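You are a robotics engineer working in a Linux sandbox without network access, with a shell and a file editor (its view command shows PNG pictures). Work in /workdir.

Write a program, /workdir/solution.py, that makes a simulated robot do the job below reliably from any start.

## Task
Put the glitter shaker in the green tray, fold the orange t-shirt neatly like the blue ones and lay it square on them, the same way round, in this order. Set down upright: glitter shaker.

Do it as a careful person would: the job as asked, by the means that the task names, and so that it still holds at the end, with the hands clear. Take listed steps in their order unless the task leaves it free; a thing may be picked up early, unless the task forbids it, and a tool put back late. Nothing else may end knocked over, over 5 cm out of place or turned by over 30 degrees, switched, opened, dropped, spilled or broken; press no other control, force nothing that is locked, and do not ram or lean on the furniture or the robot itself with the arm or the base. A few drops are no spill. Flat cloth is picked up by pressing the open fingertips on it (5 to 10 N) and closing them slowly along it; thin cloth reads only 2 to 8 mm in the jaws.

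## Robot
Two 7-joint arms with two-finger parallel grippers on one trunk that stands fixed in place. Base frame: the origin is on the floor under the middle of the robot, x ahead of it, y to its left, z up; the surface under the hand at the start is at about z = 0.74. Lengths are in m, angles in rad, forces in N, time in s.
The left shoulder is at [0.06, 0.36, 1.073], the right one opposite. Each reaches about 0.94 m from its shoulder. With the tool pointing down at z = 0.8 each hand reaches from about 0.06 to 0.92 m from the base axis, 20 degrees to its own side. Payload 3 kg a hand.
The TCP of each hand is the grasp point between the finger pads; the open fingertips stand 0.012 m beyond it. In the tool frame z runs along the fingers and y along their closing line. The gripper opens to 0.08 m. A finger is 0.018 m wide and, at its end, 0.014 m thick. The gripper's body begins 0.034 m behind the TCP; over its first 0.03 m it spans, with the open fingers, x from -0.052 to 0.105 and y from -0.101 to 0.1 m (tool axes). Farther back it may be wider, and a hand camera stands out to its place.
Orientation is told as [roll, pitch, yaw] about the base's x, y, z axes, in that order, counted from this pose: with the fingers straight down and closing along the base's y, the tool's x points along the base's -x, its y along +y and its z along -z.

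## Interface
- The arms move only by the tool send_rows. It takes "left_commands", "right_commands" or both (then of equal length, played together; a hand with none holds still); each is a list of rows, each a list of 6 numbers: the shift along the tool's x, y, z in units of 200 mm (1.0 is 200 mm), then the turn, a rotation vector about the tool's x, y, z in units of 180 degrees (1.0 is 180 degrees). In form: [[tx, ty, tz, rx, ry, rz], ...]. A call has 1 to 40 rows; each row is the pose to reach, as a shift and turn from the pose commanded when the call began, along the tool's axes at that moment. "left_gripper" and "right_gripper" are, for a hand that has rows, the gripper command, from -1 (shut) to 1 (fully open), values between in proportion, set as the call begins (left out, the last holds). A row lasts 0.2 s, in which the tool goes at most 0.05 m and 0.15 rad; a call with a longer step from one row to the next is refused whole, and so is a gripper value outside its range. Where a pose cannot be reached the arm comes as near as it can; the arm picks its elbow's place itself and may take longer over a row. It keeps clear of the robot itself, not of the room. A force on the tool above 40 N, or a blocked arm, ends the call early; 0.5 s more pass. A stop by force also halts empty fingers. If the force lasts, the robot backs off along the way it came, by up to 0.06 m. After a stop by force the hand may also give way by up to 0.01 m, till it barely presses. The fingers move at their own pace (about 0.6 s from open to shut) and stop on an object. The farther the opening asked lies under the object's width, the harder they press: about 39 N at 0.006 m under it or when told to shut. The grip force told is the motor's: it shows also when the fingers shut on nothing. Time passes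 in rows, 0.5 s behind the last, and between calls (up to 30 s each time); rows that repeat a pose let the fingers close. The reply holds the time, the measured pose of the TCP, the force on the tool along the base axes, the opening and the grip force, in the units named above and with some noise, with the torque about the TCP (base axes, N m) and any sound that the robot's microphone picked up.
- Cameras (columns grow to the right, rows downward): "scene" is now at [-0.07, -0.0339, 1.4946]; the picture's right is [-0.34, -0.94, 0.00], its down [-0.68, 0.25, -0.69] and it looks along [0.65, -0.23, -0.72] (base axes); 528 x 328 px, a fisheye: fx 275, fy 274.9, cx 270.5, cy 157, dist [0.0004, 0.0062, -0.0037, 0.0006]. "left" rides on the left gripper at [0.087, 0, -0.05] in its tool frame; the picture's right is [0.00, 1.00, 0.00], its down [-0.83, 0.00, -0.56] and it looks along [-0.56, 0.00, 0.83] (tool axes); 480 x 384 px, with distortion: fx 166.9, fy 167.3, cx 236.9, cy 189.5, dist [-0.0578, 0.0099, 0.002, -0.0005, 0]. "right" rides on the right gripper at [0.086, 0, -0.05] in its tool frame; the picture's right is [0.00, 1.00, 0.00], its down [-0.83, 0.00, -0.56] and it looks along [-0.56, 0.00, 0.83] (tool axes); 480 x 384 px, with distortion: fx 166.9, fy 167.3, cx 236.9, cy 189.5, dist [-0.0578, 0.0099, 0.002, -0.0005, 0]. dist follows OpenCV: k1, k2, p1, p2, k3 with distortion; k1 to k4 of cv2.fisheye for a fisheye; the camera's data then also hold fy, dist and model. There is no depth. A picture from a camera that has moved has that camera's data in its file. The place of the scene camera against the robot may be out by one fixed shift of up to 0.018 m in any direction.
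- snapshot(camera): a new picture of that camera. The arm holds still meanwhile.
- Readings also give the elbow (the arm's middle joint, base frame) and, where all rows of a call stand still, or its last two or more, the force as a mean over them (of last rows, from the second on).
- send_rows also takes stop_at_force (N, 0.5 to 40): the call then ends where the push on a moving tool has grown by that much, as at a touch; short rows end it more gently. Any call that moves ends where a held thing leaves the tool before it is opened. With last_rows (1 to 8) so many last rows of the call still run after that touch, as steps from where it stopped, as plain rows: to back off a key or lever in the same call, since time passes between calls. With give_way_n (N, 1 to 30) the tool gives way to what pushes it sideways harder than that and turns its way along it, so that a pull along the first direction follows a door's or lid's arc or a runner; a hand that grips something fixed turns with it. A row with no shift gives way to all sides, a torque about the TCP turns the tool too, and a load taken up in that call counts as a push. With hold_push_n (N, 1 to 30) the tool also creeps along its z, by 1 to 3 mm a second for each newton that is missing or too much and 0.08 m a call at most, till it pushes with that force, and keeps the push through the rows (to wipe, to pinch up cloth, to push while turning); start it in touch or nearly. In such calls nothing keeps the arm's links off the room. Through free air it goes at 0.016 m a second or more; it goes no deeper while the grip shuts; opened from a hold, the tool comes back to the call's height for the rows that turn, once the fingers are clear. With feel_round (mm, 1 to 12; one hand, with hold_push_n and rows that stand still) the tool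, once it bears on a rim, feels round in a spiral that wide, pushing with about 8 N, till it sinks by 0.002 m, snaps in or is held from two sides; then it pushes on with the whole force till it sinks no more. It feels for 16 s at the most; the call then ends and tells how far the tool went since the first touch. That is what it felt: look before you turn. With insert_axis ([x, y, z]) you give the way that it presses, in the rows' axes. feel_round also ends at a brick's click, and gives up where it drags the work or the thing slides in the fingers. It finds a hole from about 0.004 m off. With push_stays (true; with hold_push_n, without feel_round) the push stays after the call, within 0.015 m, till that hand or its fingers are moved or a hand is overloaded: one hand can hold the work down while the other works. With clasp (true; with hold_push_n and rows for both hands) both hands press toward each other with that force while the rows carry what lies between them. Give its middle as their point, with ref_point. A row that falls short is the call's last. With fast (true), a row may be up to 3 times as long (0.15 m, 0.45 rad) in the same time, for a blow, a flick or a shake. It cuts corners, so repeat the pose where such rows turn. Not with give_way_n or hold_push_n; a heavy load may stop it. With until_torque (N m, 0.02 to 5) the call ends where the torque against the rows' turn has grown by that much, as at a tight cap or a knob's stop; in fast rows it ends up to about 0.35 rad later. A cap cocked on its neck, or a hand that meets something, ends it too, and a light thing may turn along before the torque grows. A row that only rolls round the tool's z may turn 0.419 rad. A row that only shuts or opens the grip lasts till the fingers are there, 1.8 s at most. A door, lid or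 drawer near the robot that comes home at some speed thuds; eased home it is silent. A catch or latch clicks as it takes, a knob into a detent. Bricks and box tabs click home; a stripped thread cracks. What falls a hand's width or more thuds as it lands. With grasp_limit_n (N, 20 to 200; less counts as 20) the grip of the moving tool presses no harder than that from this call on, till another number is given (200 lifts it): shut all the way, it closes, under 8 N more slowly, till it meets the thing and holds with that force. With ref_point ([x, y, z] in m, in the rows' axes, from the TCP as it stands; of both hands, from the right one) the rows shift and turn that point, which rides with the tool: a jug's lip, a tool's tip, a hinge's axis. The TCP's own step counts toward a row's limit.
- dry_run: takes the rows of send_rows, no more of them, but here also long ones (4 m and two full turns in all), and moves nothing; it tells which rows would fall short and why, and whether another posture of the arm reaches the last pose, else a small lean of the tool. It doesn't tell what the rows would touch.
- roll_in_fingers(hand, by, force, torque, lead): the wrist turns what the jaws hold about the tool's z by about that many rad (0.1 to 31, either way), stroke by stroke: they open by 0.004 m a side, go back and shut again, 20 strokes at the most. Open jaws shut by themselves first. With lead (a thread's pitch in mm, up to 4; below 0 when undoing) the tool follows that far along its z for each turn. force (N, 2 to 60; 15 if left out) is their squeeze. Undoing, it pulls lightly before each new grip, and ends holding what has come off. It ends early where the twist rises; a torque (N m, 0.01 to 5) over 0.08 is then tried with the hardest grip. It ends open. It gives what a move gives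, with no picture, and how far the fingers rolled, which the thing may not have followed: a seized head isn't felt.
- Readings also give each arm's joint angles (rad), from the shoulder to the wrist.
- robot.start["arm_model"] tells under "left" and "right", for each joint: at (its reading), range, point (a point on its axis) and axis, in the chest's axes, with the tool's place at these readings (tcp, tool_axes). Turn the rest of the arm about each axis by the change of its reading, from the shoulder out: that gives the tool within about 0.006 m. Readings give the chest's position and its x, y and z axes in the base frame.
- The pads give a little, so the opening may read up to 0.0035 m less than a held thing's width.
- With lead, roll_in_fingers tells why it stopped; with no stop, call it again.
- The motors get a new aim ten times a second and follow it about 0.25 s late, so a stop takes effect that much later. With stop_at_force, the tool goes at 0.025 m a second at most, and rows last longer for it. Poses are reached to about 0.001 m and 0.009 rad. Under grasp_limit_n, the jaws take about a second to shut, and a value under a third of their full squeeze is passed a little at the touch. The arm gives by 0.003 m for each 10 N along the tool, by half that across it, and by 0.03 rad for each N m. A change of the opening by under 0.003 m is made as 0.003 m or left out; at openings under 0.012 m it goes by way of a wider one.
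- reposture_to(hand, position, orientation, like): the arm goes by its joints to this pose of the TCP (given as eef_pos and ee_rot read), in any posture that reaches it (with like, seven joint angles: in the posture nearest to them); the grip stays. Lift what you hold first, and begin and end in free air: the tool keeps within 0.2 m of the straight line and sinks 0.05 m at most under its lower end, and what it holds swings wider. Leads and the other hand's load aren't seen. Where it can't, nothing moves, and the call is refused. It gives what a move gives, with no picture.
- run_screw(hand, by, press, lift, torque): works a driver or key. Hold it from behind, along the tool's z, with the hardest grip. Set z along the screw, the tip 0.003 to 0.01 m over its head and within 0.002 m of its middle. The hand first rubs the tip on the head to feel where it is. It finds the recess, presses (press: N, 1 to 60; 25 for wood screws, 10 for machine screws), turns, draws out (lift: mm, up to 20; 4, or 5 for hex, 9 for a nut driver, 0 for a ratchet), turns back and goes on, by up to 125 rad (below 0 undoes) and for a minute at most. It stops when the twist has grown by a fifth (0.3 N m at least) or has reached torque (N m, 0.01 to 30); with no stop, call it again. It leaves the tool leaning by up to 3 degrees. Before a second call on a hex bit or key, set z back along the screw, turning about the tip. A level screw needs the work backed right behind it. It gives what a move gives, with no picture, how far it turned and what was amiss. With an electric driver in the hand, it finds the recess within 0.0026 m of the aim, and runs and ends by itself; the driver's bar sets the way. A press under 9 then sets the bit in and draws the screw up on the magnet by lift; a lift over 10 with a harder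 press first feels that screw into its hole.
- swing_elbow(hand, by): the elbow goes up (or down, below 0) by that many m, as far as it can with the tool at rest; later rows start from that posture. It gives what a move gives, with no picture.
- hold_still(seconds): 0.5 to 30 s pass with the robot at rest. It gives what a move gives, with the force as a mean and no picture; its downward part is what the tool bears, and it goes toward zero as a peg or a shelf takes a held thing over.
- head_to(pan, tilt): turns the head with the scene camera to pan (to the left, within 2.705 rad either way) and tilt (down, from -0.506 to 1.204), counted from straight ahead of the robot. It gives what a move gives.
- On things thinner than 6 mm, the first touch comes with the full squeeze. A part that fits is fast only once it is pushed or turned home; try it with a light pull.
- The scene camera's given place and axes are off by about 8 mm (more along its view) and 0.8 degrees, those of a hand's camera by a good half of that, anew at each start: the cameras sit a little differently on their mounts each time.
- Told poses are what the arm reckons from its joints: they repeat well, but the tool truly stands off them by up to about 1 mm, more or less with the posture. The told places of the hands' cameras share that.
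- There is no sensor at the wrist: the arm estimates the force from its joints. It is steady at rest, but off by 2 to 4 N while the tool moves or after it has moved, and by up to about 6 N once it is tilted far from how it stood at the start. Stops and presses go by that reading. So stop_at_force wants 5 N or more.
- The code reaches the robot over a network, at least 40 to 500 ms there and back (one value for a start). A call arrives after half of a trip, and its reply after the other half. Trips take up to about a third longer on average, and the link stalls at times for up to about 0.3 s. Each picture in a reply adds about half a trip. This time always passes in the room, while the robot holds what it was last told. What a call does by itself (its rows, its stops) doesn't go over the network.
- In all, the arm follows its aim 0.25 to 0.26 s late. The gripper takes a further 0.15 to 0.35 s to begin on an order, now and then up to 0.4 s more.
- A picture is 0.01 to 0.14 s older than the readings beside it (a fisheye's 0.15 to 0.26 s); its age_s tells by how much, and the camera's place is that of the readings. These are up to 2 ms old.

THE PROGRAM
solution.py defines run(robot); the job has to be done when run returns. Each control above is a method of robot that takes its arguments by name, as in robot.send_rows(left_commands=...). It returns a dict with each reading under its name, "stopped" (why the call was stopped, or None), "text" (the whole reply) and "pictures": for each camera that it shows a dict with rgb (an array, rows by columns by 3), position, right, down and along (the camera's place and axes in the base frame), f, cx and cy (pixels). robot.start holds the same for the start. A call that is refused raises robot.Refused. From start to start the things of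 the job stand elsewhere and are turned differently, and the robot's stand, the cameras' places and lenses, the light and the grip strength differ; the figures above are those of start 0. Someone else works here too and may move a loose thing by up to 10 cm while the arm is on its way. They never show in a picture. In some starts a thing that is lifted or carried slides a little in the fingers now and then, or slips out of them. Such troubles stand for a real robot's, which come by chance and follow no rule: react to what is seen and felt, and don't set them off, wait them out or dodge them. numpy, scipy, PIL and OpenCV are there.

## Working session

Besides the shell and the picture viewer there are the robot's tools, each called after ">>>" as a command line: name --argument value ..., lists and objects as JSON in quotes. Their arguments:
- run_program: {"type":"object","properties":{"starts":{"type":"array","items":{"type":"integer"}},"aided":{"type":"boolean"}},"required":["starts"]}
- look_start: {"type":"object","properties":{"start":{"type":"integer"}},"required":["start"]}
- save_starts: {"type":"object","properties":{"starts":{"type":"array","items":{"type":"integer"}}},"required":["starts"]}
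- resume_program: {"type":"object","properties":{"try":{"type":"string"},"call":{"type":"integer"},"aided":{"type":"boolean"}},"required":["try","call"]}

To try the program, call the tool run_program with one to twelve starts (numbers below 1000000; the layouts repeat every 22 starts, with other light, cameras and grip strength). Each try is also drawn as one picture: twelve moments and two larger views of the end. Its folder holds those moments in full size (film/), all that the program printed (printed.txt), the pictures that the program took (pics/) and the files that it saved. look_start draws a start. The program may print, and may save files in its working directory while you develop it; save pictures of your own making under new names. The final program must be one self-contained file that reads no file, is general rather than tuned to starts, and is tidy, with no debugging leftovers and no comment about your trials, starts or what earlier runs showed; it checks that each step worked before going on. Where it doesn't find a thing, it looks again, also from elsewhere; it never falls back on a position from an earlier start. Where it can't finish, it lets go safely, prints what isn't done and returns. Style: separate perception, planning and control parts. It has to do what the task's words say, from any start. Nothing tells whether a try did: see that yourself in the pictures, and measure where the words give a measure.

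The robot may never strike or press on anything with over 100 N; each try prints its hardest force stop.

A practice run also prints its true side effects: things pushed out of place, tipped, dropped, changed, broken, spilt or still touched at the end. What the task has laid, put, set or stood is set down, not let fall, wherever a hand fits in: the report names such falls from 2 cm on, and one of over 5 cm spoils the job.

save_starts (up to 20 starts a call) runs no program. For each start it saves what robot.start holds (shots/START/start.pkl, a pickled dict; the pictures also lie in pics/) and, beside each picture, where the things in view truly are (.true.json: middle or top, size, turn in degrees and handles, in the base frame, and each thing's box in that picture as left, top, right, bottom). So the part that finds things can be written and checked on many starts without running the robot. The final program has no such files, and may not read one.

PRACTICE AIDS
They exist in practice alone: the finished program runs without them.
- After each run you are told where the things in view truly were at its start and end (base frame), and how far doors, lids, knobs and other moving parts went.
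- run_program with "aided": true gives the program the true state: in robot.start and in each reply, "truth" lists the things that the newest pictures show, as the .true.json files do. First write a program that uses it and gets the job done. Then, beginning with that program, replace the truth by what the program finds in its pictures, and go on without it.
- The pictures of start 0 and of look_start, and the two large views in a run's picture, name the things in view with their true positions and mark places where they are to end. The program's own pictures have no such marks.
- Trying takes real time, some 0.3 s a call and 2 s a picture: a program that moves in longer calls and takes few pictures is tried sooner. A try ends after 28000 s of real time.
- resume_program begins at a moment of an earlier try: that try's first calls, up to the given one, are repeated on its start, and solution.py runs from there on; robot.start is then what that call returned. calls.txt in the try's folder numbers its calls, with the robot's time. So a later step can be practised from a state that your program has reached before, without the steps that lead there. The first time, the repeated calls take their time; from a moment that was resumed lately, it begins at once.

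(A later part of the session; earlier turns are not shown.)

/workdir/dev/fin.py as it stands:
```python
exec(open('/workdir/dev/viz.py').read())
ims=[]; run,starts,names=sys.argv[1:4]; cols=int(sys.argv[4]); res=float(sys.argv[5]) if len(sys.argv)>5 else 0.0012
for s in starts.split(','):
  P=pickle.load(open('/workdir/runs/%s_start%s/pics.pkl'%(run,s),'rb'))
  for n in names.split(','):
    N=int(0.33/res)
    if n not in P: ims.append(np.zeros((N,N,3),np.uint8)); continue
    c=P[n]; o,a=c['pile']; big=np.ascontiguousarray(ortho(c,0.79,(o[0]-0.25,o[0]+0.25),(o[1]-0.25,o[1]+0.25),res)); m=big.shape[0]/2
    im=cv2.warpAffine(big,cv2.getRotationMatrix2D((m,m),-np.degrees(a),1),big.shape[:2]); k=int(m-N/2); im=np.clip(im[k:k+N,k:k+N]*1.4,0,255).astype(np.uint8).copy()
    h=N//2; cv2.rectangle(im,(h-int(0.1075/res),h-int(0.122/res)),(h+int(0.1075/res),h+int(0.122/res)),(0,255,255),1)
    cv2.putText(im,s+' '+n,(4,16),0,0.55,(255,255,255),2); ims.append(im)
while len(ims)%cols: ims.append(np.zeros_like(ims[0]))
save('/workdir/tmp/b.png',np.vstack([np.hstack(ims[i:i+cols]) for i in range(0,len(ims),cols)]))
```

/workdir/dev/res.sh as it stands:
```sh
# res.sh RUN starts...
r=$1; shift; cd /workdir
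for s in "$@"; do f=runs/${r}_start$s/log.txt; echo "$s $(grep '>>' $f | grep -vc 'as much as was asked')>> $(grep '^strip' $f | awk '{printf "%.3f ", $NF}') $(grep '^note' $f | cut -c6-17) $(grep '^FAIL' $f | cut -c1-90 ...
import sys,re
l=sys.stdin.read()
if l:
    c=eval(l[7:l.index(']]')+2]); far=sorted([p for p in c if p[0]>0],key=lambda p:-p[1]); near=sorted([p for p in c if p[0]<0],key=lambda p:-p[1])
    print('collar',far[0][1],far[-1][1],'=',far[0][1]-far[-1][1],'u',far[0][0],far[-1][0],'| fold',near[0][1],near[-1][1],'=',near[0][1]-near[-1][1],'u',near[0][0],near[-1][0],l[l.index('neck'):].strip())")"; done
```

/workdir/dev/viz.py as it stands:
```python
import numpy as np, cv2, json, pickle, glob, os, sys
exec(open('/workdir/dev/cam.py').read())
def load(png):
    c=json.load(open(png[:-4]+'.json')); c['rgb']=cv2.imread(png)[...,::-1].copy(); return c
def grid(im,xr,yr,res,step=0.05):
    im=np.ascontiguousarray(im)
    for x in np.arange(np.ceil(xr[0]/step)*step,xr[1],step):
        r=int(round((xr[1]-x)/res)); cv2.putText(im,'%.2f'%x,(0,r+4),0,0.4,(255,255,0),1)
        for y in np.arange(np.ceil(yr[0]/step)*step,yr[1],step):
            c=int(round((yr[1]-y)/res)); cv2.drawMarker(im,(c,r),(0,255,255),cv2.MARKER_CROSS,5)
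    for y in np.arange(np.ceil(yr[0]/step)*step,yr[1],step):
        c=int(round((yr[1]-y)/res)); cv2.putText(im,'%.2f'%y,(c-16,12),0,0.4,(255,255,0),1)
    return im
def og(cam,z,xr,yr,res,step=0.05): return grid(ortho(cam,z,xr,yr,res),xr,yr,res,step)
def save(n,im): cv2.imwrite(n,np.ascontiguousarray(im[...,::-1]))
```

>>> run_program --starts '[2,4,14,12,8,16,3,11,15,21,17,9]' --aided true

```text
start 2: the program ran to its end; ended at 254 s after 109 calls; force stops 0; side effects: hs pile was pushed out of place; picture: runs/062_start2/film.png
truly, at the start (base frame, m): glitter shaker middle [0.601, -0.095, 0.766], turned 126.0 degrees; green tray top [0.816, 0.404, 0.744], turned -93.0 degrees; orange t-shirt middle [0.703, 0.163, 0.75], its own corners (two of the hem, then the upper outer ends) [[0.64, 0.257, 0.767], [0.619, 0.216, 0.742], [0.704, 0.347, 0.758], [0.672, -0.108, 0.741]], the middle of its top edge [0.672, 0.083, 0.772], 42% lying open; folded blue t-shirt middle [0.715, -0.383, 0.771], turned -82.0 degrees; small tray middle [0.816, 0.404, 0.752], turned -93.0 degrees; folded blue t-shirt middle [0.728, -0.383, 0.75], turned -84.0 degrees
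truly, at the end (base frame, m): glitter shaker middle [0.806, 0.403, 0.77], turned 126.0 degrees; green tray top [0.816, 0.404, 0.744], turned -93.0 degrees; orange t-shirt middle [0.661, -0.223, 0.793], its own corners (two of the hem, then the upper outer ends) [[0.716, -0.147, 0.787], [0.765, -0.224, 0.785], [0.699, -0.152, 0.805], [0.699, -0.14, 0.79]], the middle of its top edge [0.77, -0.16, 0.772], 28% lying open; folded blue t-shirt middle [0.661, -0.227, 0.771], turned -59.0 degrees; folded blue t-shirt middle [0.673, -0.227, 0.75], turned -62.0 degrees; small tray middle [0.816, 0.404, 0.752], turned -93.0 degrees
DONE

start 4: the program ran to its end; ended at 252 s after 111 calls; force stops 0; side effects: hs pile was pushed out of place; picture: runs/062_start4/film.png
truly, at the start (base frame, m): glitter shaker middle [0.614, -0.151, 0.766], turned -164.0 degrees; green tray top [0.773, 0.347, 0.744], turned -77.0 degrees; orange t-shirt middle [0.79, 0.103, 0.75], its own corners (two of the hem, then the upper outer ends) [[0.739, 0.204, 0.767], [0.713, 0.166, 0.742], [0.813, 0.286, 0.758], [0.728, -0.162, 0.741]], the middle of its top edge [0.75, 0.027, 0.772], 42% lying open; folded blue t-shirt middle [0.77, -0.452, 0.771], turned -61.0 degrees; small tray middle [0.773, 0.347, 0.752], turned -77.0 degrees; folded blue t-shirt middle [0.782, -0.453, 0.75], turned -64.0 degrees
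truly, at the end (base frame, m): glitter shaker middle [0.77, 0.345, 0.77], turned -165.0 degrees; green tray top [0.773, 0.347, 0.744], turned -77.0 degrees; orange t-shirt middle [0.641, -0.246, 0.794], its own corners (two of the hem, then the upper outer ends) [[0.682, -0.16, 0.786], [0.732, -0.237, 0.792], [0.664, -0.188, 0.801], [0.66, -0.167, 0.793]], the middle of its top edge [0.738, -0.167, 0.777], 29% lying open; folded blue t-shirt middle [0.647, -0.25, 0.771], turned -55.0 degrees; folded blue t-shirt middle [0.657, -0.248, 0.75], turned -58.0 degrees; small tray middle [0.773, 0.347, 0.752], turned -77.0 degrees
DONE

start 14: the program ran to its end; ended at 270 s after 122 calls; force stops 0; side effects: hs pile was pushed out of place; picture: runs/062_start14/film.png
truly, at the start (base frame, m): glitter shaker middle [0.788, -0.342, 0.766], turned 146.0 degrees; green tray top [0.68, 0.333, 0.744], turned -52.0 degrees; orange t-shirt middle [0.808, 0.06, 0.75], its own corners (two of the hem, then the upper outer ends) [[0.74, 0.151, 0.767], [0.721, 0.109, 0.742], [0.797, 0.245, 0.758], [0.795, -0.212, 0.741]], the middle of its top edge [0.783, -0.021, 0.772], 42% lying open; small tray middle [0.68, 0.333, 0.752], turned -52.0 degrees; folded blue t-shirt middle [0.78, -0.501, 0.771], turned -89.0 degrees
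truly, at the end (base frame, m): glitter shaker middle [0.677, 0.334, 0.77], turned 88.0 degrees; green tray top [0.68, 0.333, 0.744], turned -52.0 degrees; orange t-shirt middle [0.684, -0.224, 0.795], its own corners (two of the hem, then the upper outer ends) [[0.729, -0.134, 0.787], [0.795, -0.2, 0.792], [0.705, -0.16, 0.809], [0.71, -0.18, 0.796]], the middle of its top edge [0.767, -0.144, 0.783], 27% lying open; folded blue t-shirt middle [0.683, -0.219, 0.771], turned -53.0 degrees; folded blue t-shirt middle [0.694, -0.217, 0.75], turned -55.0 degrees; small tray middle [0.68, 0.333, 0.752], turned -52.0 degrees
DONE

start 12: the program ran to its end; ended at 299 s after 118 calls; force stops 0; side effects: hs pile was pushed out of place; picture: runs/062_start12/film.png
truly, at the start (base frame, m): glitter shaker middle [0.647, -0.236, 0.766], turned -32.0 degrees; green tray top [0.719, 0.327, 0.744], turned -82.0 degrees; orange t-shirt middle [0.766, 0.045, 0.75], its own corners (two of the hem, then the upper outer ends) [[0.702, 0.139, 0.767], [0.681, 0.098, 0.742], [0.765, 0.229, 0.758], [0.737, -0.226, 0.741]], the middle of its top edge [0.736, -0.036, 0.772], 42% lying open; small tray middle [0.719, 0.327, 0.752], turned -82.0 degrees; folded blue t-shirt middle [0.769, -0.462, 0.771], turned -97.0 degrees; folded blue t-shirt middle [0.778, -0.477, 0.75], turned -99.0 degrees
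truly, at the end (base frame, m): glitter shaker middle [0.715, 0.326, 0.77], turned -32.0 degrees; green tray top [0.719, 0.327, 0.744], turned -82.0 degrees; orange t-shirt middle [0.692, -0.221, 0.796], its own corners (two of the hem, then the upper outer ends) [[0.731, -0.12, 0.785], [0.787, -0.205, 0.794], [0.747, -0.164, 0.796], [0.686, -0.147, 0.795]], the middle of its top edge [0.795, -0.158, 0.782], 28% lying open; folded blue t-shirt middle [0.692, -0.217, 0.771], turned -54.0 degrees; folded blue t-shirt middle [0.702, -0.216, 0.75], turned -57.0 degrees; small tray middle [0.719, 0.327, 0.752], turned -82.0 degrees
DONE

start 8: the program ran to its end; ended at 248 s after 106 calls; force stops 0; side effects: hs pile was pushed out of place; picture: runs/062_start8/film.png
truly, at the start (base frame, m): glitter shaker middle [0.596, -0.227, 0.766], turned -88.0 degrees; green tray top [0.737, 0.363, 0.744], turned -104.0 degrees; orange t-shirt middle [0.788, 0.057, 0.75], its own corners (two of the hem, then the upper outer ends) [[0.714, 0.143, 0.767], [0.698, 0.1, 0.742], [0.766, 0.24, 0.758], [0.79, -0.216, 0.741]], the middle of its top edge [0.767, -0.026, 0.772], 42% lying open; small tray middle [0.737, 0.363, 0.752], turned -104.0 degrees; folded blue t-shirt middle [0.677, -0.481, 0.771], turned -78.0 degrees; folded blue t-shirt middle [0.691, -0.48, 0.75], turned -81.0 degrees
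truly, at the end (base frame, m): glitter shaker middle [0.731, 0.361, 0.77], turned -70.0 degrees; green tray top [0.737, 0.363, 0.744], turned -104.0 degrees; orange t-shirt middle [0.61, -0.233, 0.795], its own corners (two of the hem, then the upper outer ends) [[0.677, -0.163, 0.789], [0.705, -0.251, 0.789], [0.693, -0.218, 0.789], [0.639, -0.167, 0.797]], the middle of its top edge [0.729, -0.192, 0.78], 30% lying open; folded blue t-shirt middle [0.613, -0.23, 0.771], turned -71.0 degrees; folded blue t-shirt middle [0.626, -0.226, 0.75], turned -73.0 degrees; small tray middle [0.737, 0.363, 0.752], turned -104.0 degrees
DONE

start 16: the program ran to its end; ended at 257 s after 113 calls; force stops 0; side effects: hs pile was pushed out of place; picture: runs/062_start16/film.png
truly, at the start (base frame, m): glitter shaker middle [0.596, -0.2, 0.766], turned 52.0 degrees; green tray top [0.792, 0.428, 0.744], turned -126.0 degrees; orange t-shirt middle [0.759, 0.162, 0.75], its own corners (two of the hem, then the upper outer ends) [[0.693, 0.254, 0.767], [0.674, 0.213, 0.742], [0.753, 0.347, 0.758], [0.739, -0.11, 0.741]], the middle of its top edge [0.732, 0.081, 0.772], 42% lying open; small tray middle [0.792, 0.428, 0.752], turned -126.0 degrees
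truly, at the end (base frame, m): glitter shaker middle [0.789, 0.426, 0.77], turned 52.0 degrees; green tray top [0.792, 0.428, 0.744], turned -126.0 degrees; orange t-shirt middle [0.732, -0.212, 0.794], its own corners (two of the hem, then the upper outer ends) [[0.769, -0.105, 0.79], [0.847, -0.204, 0.785], [0.814, -0.202, 0.794], [0.751, -0.146, 0.794]], the middle of its top edge [0.825, -0.132, 0.778], 29% lying open; folded blue t-shirt middle [0.73, -0.212, 0.771], turned -52.0 degrees; folded blue t-shirt middle [0.74, -0.211, 0.75], turned -55.0 degrees; small tray middle [0.792, 0.428, 0.752], turned -126.0 degrees
DONE

start 3: the program ran to its end; ended at 258 s after 119 calls; force stops 0; side effects: hs pile was pushed out of place; picture: runs/062_start3/film.png
truly, at the start (base frame, m): glitter shaker middle [0.651, -0.239, 0.766], turned -115.0 degrees; green tray top [0.706, 0.353, 0.744], turned -100.0 degrees; orange t-shirt middle [0.744, 0.058, 0.75], its own corners (two of the hem, then the upper outer ends) [[0.685, 0.155, 0.767], [0.662, 0.115, 0.742], [0.752, 0.243, 0.758], [0.703, -0.211, 0.741]], the middle of its top edge [0.71, -0.021, 0.772], 42% lying open; small tray middle [0.706, 0.353, 0.752], turned -100.0 degrees; folded blue t-shirt middle [0.81, -0.46, 0.771], turned -93.0 degrees
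truly, at the end (base frame, m): glitter shaker middle [0.702, 0.351, 0.77], turned -129.0 degrees; green tray top [0.706, 0.353, 0.744], turned -100.0 degrees; orange t-shirt middle [0.722, -0.212, 0.795], its own corners (two of the hem, then the upper outer ends) [[0.781, -0.134, 0.795], [0.843, -0.193, 0.79], [0.748, -0.149, 0.811], [0.739, -0.131, 0.796]], the middle of its top edge [0.805, -0.135, 0.785], 27% lying open; folded blue t-shirt middle [0.722, -0.209, 0.771], turned -50.0 degrees; folded blue t-shirt middle [0.731, -0.206, 0.75], turned -52.0 degrees; small tray middle [0.706, 0.353, 0.752], turned -100.0 degrees
DONE

start 11: the program ran to its end; ended at 270 s after 116 calls; force stops 0; side effects: hs pile was pushed out of place; picture: runs/062_start11/film.png
truly, at the start (base frame, m): glitter shaker middle [0.636, -0.3, 0.766], turned 109.0 degrees; green tray top [0.789, 0.354, 0.744], turned -108.0 degrees; orange t-shirt middle [0.71, 0.067, 0.75], its own corners (two of the hem, then the upper outer ends) [[0.64, 0.157, 0.767], [0.622, 0.115, 0.742], [0.697, 0.252, 0.758], [0.699, -0.205, 0.741]], the middle of its top edge [0.685, -0.015, 0.772], 42% lying open; small tray middle [0.789, 0.354, 0.752], turned -108.0 degrees; folded blue t-shirt middle [0.676, -0.474, 0.771], turned -82.0 degrees; folded blue t-shirt middle [0.69, -0.475, 0.75], turned -84.0 degrees
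truly, at the end (base frame, m): glitter shaker middle [0.785, 0.354, 0.77], turned 108.0 degrees; green tray top [0.789, 0.354, 0.744], turned -108.0 degrees; orange t-shirt middle [0.613, -0.216, 0.794], its own corners (two of the hem, then the upper outer ends) [[0.677, -0.127, 0.786], [0.697, -0.239, 0.793], [0.68, -0.233, 0.791], [0.666, -0.163, 0.787]], the middle of its top edge [0.733, -0.169, 0.773], 30% lying open; folded blue t-shirt middle [0.617, -0.216, 0.771], turned -71.0 degrees; folded blue t-shirt middle [0.63, -0.213, 0.75], turned -73.0 degrees; small tray middle [0.789, 0.354, 0.752], turned -108.0 degrees
DONE

start 15: the program ran to its end; ended at 333 s after 121 calls; force stops 0; side effects: hs pile was pushed out of place; picture: runs/062_start15/film.png
truly, at the start (base frame, m): glitter shaker middle [0.67, -0.227, 0.766], turned 88.0 degrees; green tray top [0.793, 0.328, 0.744], turned -62.0 degrees; orange t-shirt middle [0.76, 0.047, 0.75], its own corners (two of the hem, then the upper outer ends) [[0.701, 0.144, 0.767], [0.678, 0.104, 0.742], [0.768, 0.232, 0.758], [0.719, -0.222, 0.741]], the middle of its top edge [0.726, -0.032, 0.772], 42% lying open; small tray middle [0.793, 0.328, 0.752], turned -62.0 degrees
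truly, at the end (base frame, m): glitter shaker middle [0.791, 0.328, 0.77], turned 60.0 degrees; green tray top [0.793, 0.328, 0.744], turned -62.0 degrees; orange t-shirt middle [0.631, -0.225, 0.796], its own corners (two of the hem, then the upper outer ends) [[0.69, -0.167, 0.802], [0.734, -0.243, 0.789], [0.678, -0.211, 0.787], [0.673, -0.168, 0.801]], the middle of its top edge [0.718, -0.159, 0.783], 28% lying open; folded blue t-shirt middle [0.637, -0.218, 0.771], turned -61.0 degrees; folded blue t-shirt middle [0.648, -0.218, 0.75], turned -64.0 degrees; small tray middle [0.793, 0.328, 0.752], turned -62.0 degrees
DONE

start 21: the program ran to its end; ended at 274 s after 117 calls; force stops 0; side effects: hs pile was pushed out of place; picture: runs/062_start21/film.png
truly, at the start (base frame, m): glitter shaker middle [0.656, -0.312, 0.766], turned -108.0 degrees; green tray top [0.818, 0.237, 0.744], turned -81.0 degrees; orange t-shirt middle [0.74, -0.038, 0.75], its own corners (two of the hem, then the upper outer ends) [[0.675, 0.055, 0.767], [0.655, 0.014, 0.742], [0.737, 0.146, 0.758], [0.715, -0.309, 0.741]], the middle of its top edge [0.711, -0.119, 0.772], 42% lying open; small tray middle [0.818, 0.237, 0.752], turned -81.0 degrees; folded blue t-shirt middle [0.786, -0.478, 0.771], turned -91.0 degrees; folded blue t-shirt middle [0.796, -0.488, 0.75], turned -94.0 degrees
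truly, at the end (base frame, m): glitter shaker middle [0.809, 0.242, 0.77], turned -126.0 degrees; green tray top [0.818, 0.237, 0.744], turned -81.0 degrees; orange t-shirt middle [0.712, -0.263, 0.794], its own corners (two of the hem, then the upper outer ends) [[0.756, -0.188, 0.788], [0.804, -0.241, 0.786], [0.756, -0.194, 0.798], [0.734, -0.175, 0.798]], the middle of its top edge [0.818, -0.196, 0.771], 28% lying open; folded blue t-shirt middle [0.707, -0.262, 0.771], turned -51.0 degrees; folded blue t-shirt middle [0.717, -0.26, 0.75], turned -53.0 degrees; small tray middle [0.818, 0.237, 0.752], turned -81.0 degrees
DONE

start 17: the program ran to its end; ended at 279 s after 117 calls; force stops 0; side effects: hs pile was pushed out of place; picture: runs/062_start17/film.png
truly, at the start (base frame, m): glitter shaker middle [0.695, -0.235, 0.766], turned 15.0 degrees; green tray top [0.652, 0.351, 0.744], turned -92.0 degrees; orange t-shirt middle [0.754, 0.089, 0.75], its own corners (two of the hem, then the upper outer ends) [[0.694, 0.186, 0.767], [0.672, 0.146, 0.742], [0.761, 0.274, 0.758], [0.714, -0.18, 0.741]], the middle of its top edge [0.72, 0.01, 0.772], 42% lying open; small tray middle [0.652, 0.351, 0.752], turned -92.0 degrees; folded blue t-shirt middle [0.757, -0.425, 0.771], turned -104.0 degrees; folded blue t-shirt middle [0.764, -0.438, 0.75], turned -106.0 degrees
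truly, at the end (base frame, m): glitter shaker middle [0.647, 0.352, 0.77], turned -14.0 degrees; green tray top [0.652, 0.351, 0.744], turned -92.0 degrees; orange t-shirt middle [0.694, -0.197, 0.795], its own corners (two of the hem, then the upper outer ends) [[0.755, -0.118, 0.787], [0.809, -0.184, 0.79], [0.704, -0.158, 0.8], [0.723, -0.145, 0.793]], the middle of its top edge [0.794, -0.127, 0.786], 26% lying open; folded blue t-shirt middle [0.702, -0.195, 0.771], turned -55.0 degrees; folded blue t-shirt middle [0.713, -0.194, 0.75], turned -58.0 degrees; small tray middle [0.652, 0.351, 0.752], turned -92.0 degrees
DONE

start 9: the program ran to its end; ended at 258 s after 116 calls; force stops 0; side effects: hs pile was pushed out of place; picture: runs/062_start9/film.png
truly, at the start (base frame, m): glitter shaker middle [0.795, -0.336, 0.766], turned 140.0 degrees; green tray top [0.691, 0.269, 0.744], turned -60.0 degrees; orange t-shirt middle [0.772, -0.007, 0.75], its own corners (two of the hem, then the upper outer ends) [[0.705, 0.084, 0.767], [0.686, 0.043, 0.742], [0.764, 0.178, 0.758], [0.754, -0.279, 0.741]], the middle of its top edge [0.745, -0.088, 0.772], 42% lying open; small tray middle [0.691, 0.269, 0.752], turned -60.0 degrees; folded blue t-shirt middle [0.768, -0.55, 0.771], turned -63.0 degrees
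truly, at the end (base frame, m): glitter shaker middle [0.686, 0.273, 0.77], turned 169.0 degrees; green tray top [0.692, 0.269, 0.744], turned -60.0 degrees; orange t-shirt middle [0.601, -0.287, 0.796], its own corners (two of the hem, then the upper outer ends) [[0.645, -0.219, 0.788], [0.684, -0.275, 0.788], [0.635, -0.265, 0.786], [0.634, -0.211, 0.791]], the middle of its top edge [0.701, -0.211, 0.779], 27% lying open; folded blue t-shirt middle [0.604, -0.287, 0.771], turned -51.0 degrees; folded blue t-shirt middle [0.62, -0.285, 0.725], turned -53.0 degrees; small tray middle [0.692, 0.269, 0.752], turned -60.0 degrees
DONE
```

```bash
cd /workdir; bash dev/res.sh 062 2 4 14 12 8 16 3 11 15 21 17 9; python3 dev/fin.py 062 2,4,14,12,8,16,3,11,15,21,17,9 j0r 6 0.0013
```

```text
2 0>> 0.182 0.183 0.178  misfit 0.009  collar 109 -109 = 218 u 125 111 | fold 82 -84 = 166 u -119 -118 neck [128, 1] top 0.817 home [-53, 158] 24
4 0>> 0.181 0.184 0.189  misfit 0.012  collar 111 -90 = 201 u 112 122 | fold 92 -95 = 187 u -120 -110 neck [122, 16] top 0.819 home [-121, 203] 5
14 0>> 0.177 0.178 0.193  misfit 0.007  collar 105 -96 = 201 u 103 113 | fold 84 -98 = 182 u -110 -110 neck [112, 9] top 0.817 home [-95, 287] 37
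12 0>> 0.177 0.180 0.188  misfit 0.012  collar 99 -112 = 211 u 114 108 | fold 90 -92 = 182 u -109 -112 neck [118, -13] top 0.818 home [-76, 249] 43
8 0>> 0.177 0.179 0.188  misfit 0.015  collar 91 -120 = 211 u 121 105 | fold 84 -88 = 172 u -121 -113 neck [122, -2] top 0.818 home [-66, 253] 8
16 0>> 0.178 0.178 0.187  misfit 0.007  collar 109 -96 = 205 u 106 125 | fold 89 -92 = 181 u -117 -108 neck [124, 5] top 0.818 home [-47, 182] 53
3 0>> 0.176 0.179 0.184  misfit 0.008  collar 93 -88 = 181 u 110 113 | fold 89 -86 = 175 u -119 -114 neck [111, 3] top 0.823 home [-83, 255] 44
11 0>> 0.178 0.179 0.197  misfit 0.010  collar 95 -89 = 184 u 128 128 | fold 101 -98 = 199 u -114 -114 neck [125, 7] top 0.817 home [-57, 261] 11
15 0>> 0.175 0.176 0.189  misfit 0.015  collar 74 -79 = 153 u 130 118 | fold 86 -97 = 183 u -117 -124 neck [99, 12] top 0.83 home [-114, 277] 10
21 0>> 0.184 0.185 0.183  misfit 0.010  collar 74 -124 = 198 u 134 110 | fold 85 -84 = 169 u -110 -117 neck [128, -19] top 0.817 home [-78, 218] 40
17 0>> 0.181 0.182 0.185  misfit 0.012  collar 88 -84 = 172 u 119 111 | fold 88 -87 = 175 u -118 -121 neck [114, 3] top 0.822 home [-53, 232] 50
9 0>> 0.166 0.187 0.189  misfit 0.010  collar 92 -93 = 185 u 125 112 | fold 93 -99 = 192 u -114 -106 neck [123, -2] top 0.825 home [-163, 263] 12
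```

View /workdir/tmp/b.png

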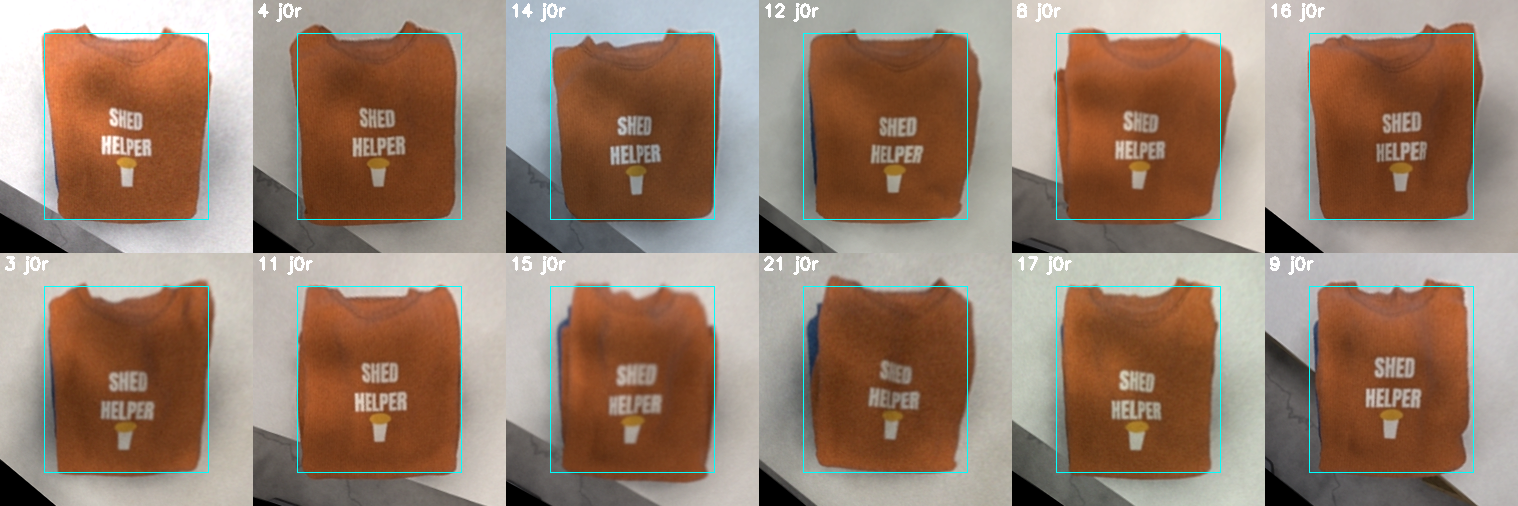

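```bash
cd /workdir; python3 - <<'P'
import pickle
from PIL import Image
P=pickle.load(open('/workdir/runs/062_start9/pics.pkl','rb'))
for n in P:
    if n[0] in 'hij': print(n,[(t['centre'],t['yaw'],t.get('size'),t.get('tilt')) for t in P[n]['things'] if 'blue' in t['name']])
a=Image.open('runs/062_start9/film/'+sorted(__import__('os').listdir('runs/062_start9/film'))[-1]); w,h=a.size
a=a.crop((250,130,520,330)).resize((810,600),Image.LANCZOS); b=Image.fromarray(P['h1r']['rgb']).resize((750,600),Image.LANCZOS)
c=Image.new('RGB',(1560,600)); c.paste(a,(0,0)); c.paste(b,(810,0)); c.resize((1170,450)).save('tmp/a.png')
P
```

```text
h0r [([0.768, -0.55, 0.771], -63.0, [0.215, 0.244, 0.021], 0), ([0.781, -0.552, 0.75], -65.0, [0.215, 0.244, 0.021], 0)]
h1r [([0.604, -0.287, 0.771], -51.0, [0.215, 0.244, 0.021], 0), ([0.62, -0.285, 0.725], -53.0, [0.215, 0.244, 0.021], 0)]
i0r [([0.604, -0.287, 0.771], -51.0, [0.215, 0.244, 0.021], 0), ([0.62, -0.285, 0.725], -53.0, [0.215, 0.244, 0.021], 0)]
j0r [([0.604, -0.287, 0.771], -51.0, [0.215, 0.244, 0.021], 0), ([0.62, -0.285, 0.725], -53.0, [0.215, 0.244, 0.021], 0)]
```

View /workdir/tmp/a.png

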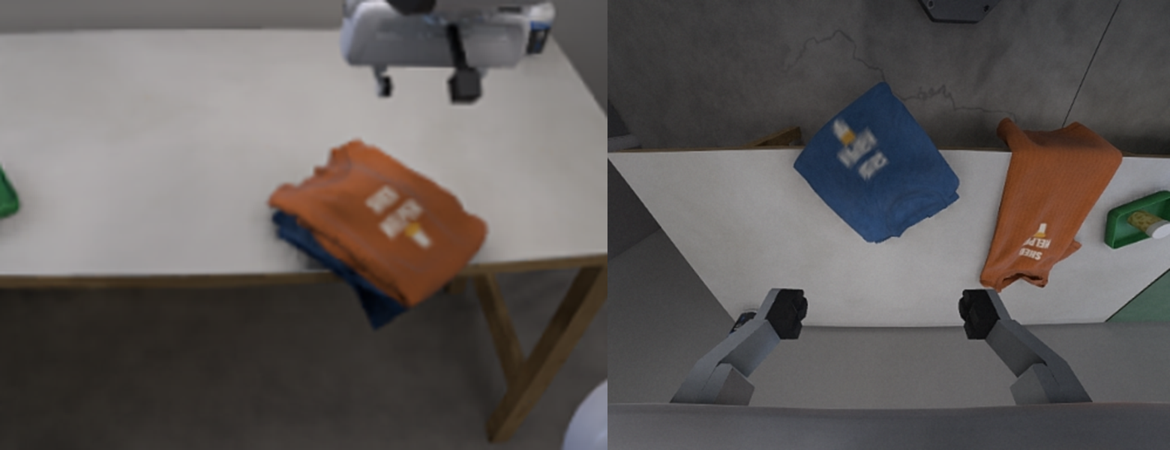

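```bash
cd /workdir; ls; wc -l src/*; cat src/a_geom.py
```

```text
dev
pics
runs
shots
solution.py
src
src_044
src_055
start0
tmp
  126 src/a_geom.py
  266 src/b_see.py
  361 src/c_plan.py
  152 src/d_ctrl.py
  310 src/e_job.py
   75 src/z_dev.py
 1290 total
"""Put the glitter shaker in the green tray, then fold the orange t-shirt onto the blue ones.

The shirt is shaken out by its sleeves and laid face down across the table, and both sides are
folded in. The strip is turned face up, lifted at its waist, and so folded in half as it is laid
on the pile. The pile is slid within reach of both hands for that and slid back afterwards.
"""
from contextlib import suppress

import cv2
import numpy as np
from scipy.optimize import least_squares
from scipy.spatial.transform import Rotation

HANDS = ("left", "right")
QUARTER = np.pi / 2
TABLE = 0.74
SHAKER_HEIGHT, SHAKER_RADIUS = 0.052, 0.019
TRAY_FLOOR, TRAY_RIM, TRAY_WIDE = TABLE + 0.004, TABLE + 0.025, 0.11
PILE_TOP, PILE_LONG, PILE_WIDE, COLLAR_OUT = TABLE + 0.041, 0.232, 0.21, 0.012
SHIRT_LONG, NECK_OUT, WAIST_OUT, SLEEVE_OUT = 0.467, 0.055, 0.167, 0.26
STRIP_WIDE = 0.205


class Trouble(Exception):
    """A step did not work."""


# ---------------------------------------------------------------- geometry

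def at(point, z):
    return np.array([point[0], point[1], z], float)


def way(angle):
    return np.array([np.cos(angle), np.sin(angle)])


def bearing(vector):
    return float(np.arctan2(vector[1], vector[0]))


def length(vector):
    return float(np.linalg.norm(vector))


def wrap(angle):
    return (angle + np.pi) % (2 * np.pi) - np.pi


class Frame:
    """A place and a heading on the table: u runs along the heading, v to its left."""

    def __init__(self, origin, angle):
        self.origin, self.angle = np.array(origin[:2], float), float(angle)
        self.axes = np.array([way(angle), way(angle + QUARTER)])

    def point(self, u, v=0.0):
        return self.origin + u * self.axes[0] + v * self.axes[1]

    def world(self, points):
        return self.origin + np.asarray(points, float) @ self.axes

    def local(self, points):
        return (np.asarray(points, float) - self.origin) @ self.axes.T

    def moved(self, u=0.0, v=0.0, turn=0.0):
        return Frame(self.point(u, v), self.angle + turn)


def resample(polygon, spacing=0.002):
    closed = np.vstack([polygon, polygon[:1]])
    run = np.r_[0, np.cumsum(np.linalg.norm(np.diff(closed, axis=0), axis=1))]
    marks = np.arange(0, run[-1], spacing)
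    return np.stack([np.interp(marks, run, closed[:, k]) for k in (0, 1)], 1)


def box(frame, long, wide):
    return resample(frame.world(np.array([[1, 1], [-1, 1], [-1, -1], [1, -1]]) * [long / 2, wide / 2]), 0.01)


def area(polygon):
    return cv2.contourArea(polygon.astype(np.float32))


def middle(polygon):
    m = cv2.moments((polygon * 1000).astype(np.float32))
    return np.array([m["m10"], m["m01"]]) / m["m00"] / 1000


def main_axis(polygon, near):
    """The direction in which a shape is longest, the way round that lies closer to near."""
    m = cv2.moments((polygon * 1000).astype(np.float32))
    angle = 0.5 * np.arctan2(2 * m["mu11"], m["mu20"] - m["mu02"])
    return near + wrap(2 * (angle - near)) / 2


def gap(point, polygon):
    """Distance from a point to a shape, below zero inside it."""
    return -cv2.pointPolygonTest(polygon.astype(np.float32), (float(point[0]), float(point[1])), True)


def tip(polygon, angle, depth=0.003):
    """The point of a shape that lies farthest in a direction."""
    out = polygon @ way(angle)
    return polygon[out > out.max() - depth].mean(0)


def fit_line(x, y, tolerance):
    """Slope and offset of the line that most of the points follow."""
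    fit = least_squares(lambda p: p[0] * x + p[1] - y, [0.0, np.median(y)], loss="cauchy", f_scale=tolerance)
    return fit.x


# Tool axes with the fingers straight down and closing along the base's y.
DOWN = np.diag([-1.0, 1.0, -1.0])


def attitude(yaw, lean=(0.0, 0.0)):
    """Fingers down, turned by yaw, then leant so that their tips point along the level vector lean."""
    turn = Rotation.from_rotvec([lean[1], -lean[0], 0.0]) * Rotation.from_rotvec([0.0, 0.0, yaw])
    return turn.as_matrix() @ DOWN


def tool_axes(reading, hand):
    return Rotation.from_euler("xyz", reading[hand + "_ee_rot"]).as_matrix() @ DOWN
```

```bash
cd /workdir; cat src/b_see.py
```

```text
# ---------------------------------------------------------------- perception

# The middle between the open finger pads, in the axes of a hand camera that sits true on its mount.
PADS_MIDDLE = np.array([0.0, 0.0422, 0.0937])
PADS_APART = 0.092


class View:
    """One picture of a hand camera, with shapes read off it as outlines on a level plane."""

    def __init__(self, picture, shift=(0.0, 0.0, 0.0)):
        self.rgb = picture["rgb"]
        self.axes = np.array([picture[k] for k in ("right", "down", "along")], float)
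        self.shift = np.array(shift, float)
        self.eye = np.array(picture["position"], float) + self.shift @ self.axes
        self.lens = np.array([[picture["f"], 0, picture["cx"]], [0, picture["fy"], picture["cy"]], [0, 0, 1.0]])
        self.dist = np.array(picture["dist"], float)
        rows, columns = self.rgb.shape[:2]
        self.pixels = np.stack(np.meshgrid(np.arange(columns), np.arange(rows)), -1).astype(float)
        self.pad_row = int(self.image_of([PADS_MIDDLE - self.shift])[0, 1]) - 25
        self.colour = self.balanced()

    def image_of(self, seen):
        points = np.asarray(seen, float).reshape(-1, 1, 3)
        return cv2.projectPoints(points, np.zeros(3), np.zeros(3), self.lens, self.dist)[0].reshape(-1, 2)

    def project(self, points):
        return self.image_of((np.asarray(points, float) - self.eye) @ self.axes.T)

    def sights(self, pixels):
        flat = cv2.undistortPoints(np.asarray(pixels, float).reshape(-1, 1, 2), self.lens, self.dist).reshape(-1, 2)
        return np.c_[flat, np.ones(len(flat))]

    def on_plane(self, pixels, z):
        rays = self.sights(pixels) @ self.axes
        return self.eye[:2] + rays[:, :2] * ((z - self.eye[2]) / np.minimum(rays[:, 2], -1e-3))[:, None]

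    def balanced(self):
        """The picture in units of the table top's colour, which is the brightest wide grey in it."""
        image = cv2.GaussianBlur(self.rgb.astype(np.float32), (0, 0), 0.7)
        sample = image[:self.pad_row:3, ::3].reshape(-1, 3)
        grey = sample[np.ptp(sample, axis=1) < 0.3 * sample.max(1)]
        if len(grey) < 50:
            return image / image.mean()
        light = grey.sum(1)
        return image / np.median(grey[light >= np.percentile(light, 70)], axis=0)

    def score(self, name):
        """Above zero where a pixel has the named colour."""
        r, g, b = np.moveaxis(self.colour, -1, 0)
        total = r + g + b + 0.1
        if name == "orange":
            return np.minimum((r - b) / total - 0.16, (r - g) / total - 0.10)
        if name == "blue":
            return np.minimum((b - r) / total - 0.11, (b - g) / total - 0.04)
        return np.minimum((g - r) / total - 0.17, (g - b) / total - 0.10)

    def shapes(self, name, z, least):
        """Outlines of the patches of a colour, largest first, each with whether it is seen whole."""
        score = cv2.resize(self.score(name)[:self.pad_row], None, fx=2, fy=2, interpolation=cv2.INTER_LINEAR)
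        mask = cv2.morphologyEx((score > 0).astype(np.uint8), cv2.MORPH_OPEN, np.ones((5, 5), np.uint8))
        found = []
        for contour in cv2.findContours(mask, cv2.RETR_EXTERNAL, cv2.CHAIN_APPROX_NONE)[0]:
            contour = contour.reshape(-1, 2)
            outline = self.on_plane(contour / 2.0 - 0.25, z)
            if len(contour) > 12 and np.abs(outline).max() < 2.5 and area(outline) > least:
                whole = contour.min() > 1 and (contour.max(0) < np.array(mask.shape[::-1]) - 2).all()
                found.append((resample(outline), bool(whole)))
        return sorted(found, key=lambda shape: -area(shape[0]))

    def sample(self, points):
        pixels = self.project(points.reshape(-1, 3)).reshape(*points.shape[:-1], 2).astype(np.float32)
        values = cv2.remap(self.colour, pixels[..., 0], pixels[..., 1], cv2.INTER_LINEAR)
        seen = (pixels > 0).all(-1) & (pixels[..., 0] < self.rgb.shape[1] - 1) & (pixels[..., 1] < self.pad_row)
        return values, seen


def camera_shift(picture):
    """How far a hand camera sits off its told place, from where it shows the open finger pads."""
    view = View(picture)
    light = cv2.GaussianBlur(view.rgb.max(2).astype(np.float32), (0, 0), 0.8)
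    across = np.array([PADS_APART / 2, 0.0, 0.0])
    pads = []
    for u, v in view.image_of([PADS_MIDDLE - across, PADS_MIDDLE + across]).round().astype(int):
        patch = light[v - 40:v + 41, u - 36:u + 37]
        black = np.percentile(patch, 5)
        mask = (patch < black + max(10.0, 0.28 * (np.median(patch) - black))).astype(np.uint8)
        mask = cv2.morphologyEx(mask, cv2.MORPH_CLOSE, np.ones((3, 3), np.uint8))
        mask = cv2.morphologyEx(mask, cv2.MORPH_OPEN, cv2.getStructuringElement(cv2.MORPH_ELLIPSE, (7, 7)))
        count, _, stats, centres = cv2.connectedComponentsWithStats(mask)
        if count < 2:
            return None
        k = 1 + np.argmax(stats[1:, cv2.CC_STAT_AREA])
        if not 600 < stats[k, cv2.CC_STAT_AREA] < 1450 or stats[k, cv2.CC_STAT_HEIGHT] > 50:
            return None
        pads.append(centres[k] + [u - 36, v - 40])
    first, second = view.sights(pads)
    return PADS_MIDDLE - (first + second) / 2 * PADS_APART / (second[0] - first[0])


def table_edge(views):
    """The table's near edge as x = slope * y + offset: where the dark floor ends."""
    found = []
    xs = np.arange(0.40, 0.72, 0.002)
    for view in views:
        ys = view.eye[1] + np.arange(-0.25, 0.25, 0.01)
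        grid = np.stack([*np.meshgrid(xs, ys), np.full((len(ys), len(xs)), TABLE)], -1)
        values, seen = view.sample(grid)
        light = values.min(-1)
        for y, row, known in zip(ys, light, seen):
            rise = np.where(known[8:] & known[:-8], np.log((row[8:] + 0.05) / (row[:-8] + 0.05)), 0.0)
            strong = np.flatnonzero(rise > 0.45)
            if len(strong):
                span = slice(strong[0], strong[0] + 14)
                found.append((y, xs[span][np.argmax(np.diff(row[span]))] + 0.001))
    if len(found) < 20:
        return None
    y, x = np.array(found).T
    return fit_line(y, x, 0.002)


def find_tray(view):
    for outline, whole in view.shapes("green", TRAY_RIM - 0.005, 0.006):
        centre, size, angle = cv2.minAreaRect(outline.astype(np.float32))
        if whole and 0.09 < min(size) and max(size) < 0.15:
            return Frame(centre, np.radians(angle))
    return None


def goldness(colours):
    """From 0 to 1: how golden colours are; neither orange nor green counts."""
    r, g, b = np.moveaxis(colours, -1, 0)
    return np.clip(np.minimum(r - b, g - b - 0.7 * (r - g)) / (r + g + b + 0.1) / 0.12, 0.0, 1.0)


def shaker_likeness(view, feet, floor):
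    """For each place, how much the picture is like a shaker standing there: gold side, plain lid, no gold around."""
    def ring(radius, angles, heights):
        return [(radius * np.cos(angle), radius * np.sin(angle), z) for angle in angles for z in heights]

    front, body = np.linspace(-1.2, 1.2, 7), np.linspace(0.003, 0.034, 5)
    parts = [ring(SHAKER_RADIUS, front, body), ring(SHAKER_RADIUS + 0.005, (-QUARTER, QUARTER), body),
             ring(SHAKER_RADIUS + 0.005, front, [0.0]), ring(SHAKER_RADIUS, front, [0.045]),
             ring(0.6 * SHAKER_RADIUS, np.arange(6), [SHAKER_HEIGHT])]
    facing = view.eye[:2] - feet
    facing = np.c_[facing / np.linalg.norm(facing, axis=1, keepdims=True), np.zeros(len(feet))]
    axes = np.stack([facing, np.cross([0.0, 0.0, 1.0], facing), np.broadcast_to([0.0, 0.0, 1.0], facing.shape)], 1)
    values, seen = view.sample(np.c_[feet, np.full(len(feet), floor)][:, None] + np.vstack(parts) @ axes)
    cuts = np.cumsum([len(part) for part in parts])
    side, beside, before, rim, _ = (part.mean(1) for part in np.split(goldness(values), cuts[:-1], axis=1))
    lid = values[:, cuts[-2]:]
    tint = (np.ptp(lid, axis=-1) / (lid.sum(-1) + 0.1)).mean(1)
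    return np.where(seen[:, :cuts[0]].all(1), side - (beside + before + rim) / 2 - 4 * np.maximum(tint - 0.05, 0.0), -1.0)


def find_shaker(view, edge, floor=TABLE):
    """The foot of the standing shaker."""
    pixels = np.argwhere(goldness(view.colour[:view.pad_row]) > 0.25)[:, ::-1]
    if len(pixels) < 4:
        return None
    spokes = view.on_plane(pixels, floor + 0.018) - view.eye[:2]
    feet = view.eye[:2] + spokes * (1 + SHAKER_RADIUS / np.linalg.norm(spokes, axis=1, keepdims=True))
    feet = np.unique((feet / 0.005).round(), axis=0) * 0.005
    feet = feet[(edge + 0.01 < feet[:, 0]) & (feet[:, 0] < edge + 0.5) & (-0.75 < feet[:, 1]) & (feet[:, 1] < 0.58)]
    shirts = [outline for name in ("blue", "orange") for outline, _ in view.shapes(name, TABLE + 0.02, 0.003)]
    feet = np.array([foot for foot in feet
                     if length(foot - view.eye[:2]) < 0.5 and all(gap(foot, shirt) > -0.01 for shirt in shirts)])
    if not len(feet):
        return None
    steps = np.arange(-0.012, 0.0121, 0.001)
    feet = feet[np.argmax(shaker_likeness(view, feet, floor))] + np.stack(np.meshgrid(steps, steps), -1).reshape(-1, 2)
    likeness = shaker_likeness(view, feet, floor)
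    return feet[likeness > 0.85 * likeness.max()].mean(0) if likeness.max() > 0.16 else None


def find_pile(view):
    """The top shirt of the pile, headed toward its collar, which lies away from the robot."""
    for outline, whole in view.shapes("blue", PILE_TOP - 0.006, 0.03):
        if whole:
            frame, long, _ = square_up(outline)
            return Frame(frame.point((PILE_LONG - long) / 2), frame.angle)
    return None


def square_up(outline, near=0.0):
    """The frame, length and width of the rectangle that the sides of a folded shirt follow."""
    angle = np.radians(cv2.minAreaRect(outline.astype(np.float32))[2])
    frame = Frame(middle(outline), near + wrap(4 * (angle - near)) / 4)
    for _ in range(3):
        points = frame.local(outline)
        half = np.abs(points).max(0)
        offsets, turns = np.zeros((2, 2)), []
        for k in (0, 1):
            for j, side in enumerate((-1, 1)):
                edge = points[(side * points[:, k] > 0.5 * half[k]) & (np.abs(points[:, 1 - k]) < 0.7 * half[1 - k])]
                slope, offsets[k, j] = fit_line(edge[:, 1 - k], edge[:, k], 0.003)
                if (k, side) != (0, 1):
                    turns.append(slope if k else -slope)
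        frame = Frame(frame.world(offsets.mean(1)), frame.angle + np.mean(turns))
    return (frame, *np.ptp(offsets, axis=1))


def find_shirt(view, z=TABLE + 0.006):
    shapes = view.shapes("orange", z, 0.012)
    return shapes[0] if shapes else (None, False)


def long_side(points, side, first, last):
    """Slope and offset of one straight side of a shape that is given in a frame running along it."""
    edge = points[(side * points[:, 1] > 0.03) & (first < points[:, 0]) & (points[:, 0] < last)]
    if len(edge) < 10:
        raise Trouble("the shirt does not lie as it should")
    return fit_line(edge[:, 0], edge[:, 1], 0.003)


def short_end(points):
    """Where a shape that is given in a frame running along it begins."""
    end = points[(np.abs(points[:, 1]) < 0.065) & (points[:, 0] < 0.15)]
    if len(end) < 10:
        raise Trouble("the shirt does not lie as it should")
    return np.median(end[:, 0])


def fit_half_folded(outline, frame):
    """The middle line of the shirt with its near side folded in, from the hem: by its far side and its collar."""
    for _ in range(2):
        points = frame.local(outline)
        side = long_side(points, -1, 0.1, 0.24) @ [0.17, 1.0]
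        waist = np.array([0.17, side + WAIST_OUT])
        neck = tip(points[points[:, 1] < waist[1]], -0.3) + [0.0, NECK_OUT]
        frame = Frame(frame.world(neck), frame.angle + bearing(neck - waist)).moved(-SHIRT_LONG)
    return frame


def fit_strip(outline, frame):
    """The frame and width of the shirt with both sides folded in: from the collar toward the hem."""
    for _ in range(3):
        points = frame.local(outline)
        left, right = (long_side(points, side, 0.05, 0.25) for side in (1, -1))
        slope, offset = (left + right) / 2
        frame = frame.moved(short_end(points), offset, np.arctan(slope))
    return frame, (left - right) @ [0.08, 1.0]


def fit_waist(outline, frame):
    """The frame moved sideways onto the middle of the strip that runs through it, and the strip's width there."""
    for _ in range(2):
        points = frame.local(outline)
        left, right = (long_side(points, side, -0.04, 0.09) for side in (1, -1))
        slope, offset = (left + right) / 2
        frame = frame.moved(0.0, offset, np.clip(np.arctan(slope) / 2, -0.04, 0.04))
    return frame, left[1] - right[1]


def find_bundle(view):
    """The outline of the folded shirt on top of the pile."""
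    outline, whole = find_shirt(view, PILE_TOP + 0.011)
    return outline if whole else None


def misfit(bundle, pile):
    """How far the worst edge of the folded shirt lies off that of the pile."""
    points = pile.local(bundle)
    half = np.array([PILE_LONG, PILE_WIDE]) / 2
    return np.abs(np.r_[points.max(0) - half - [COLLAR_OUT, 0.0], points.min(0) + half]).max()
```

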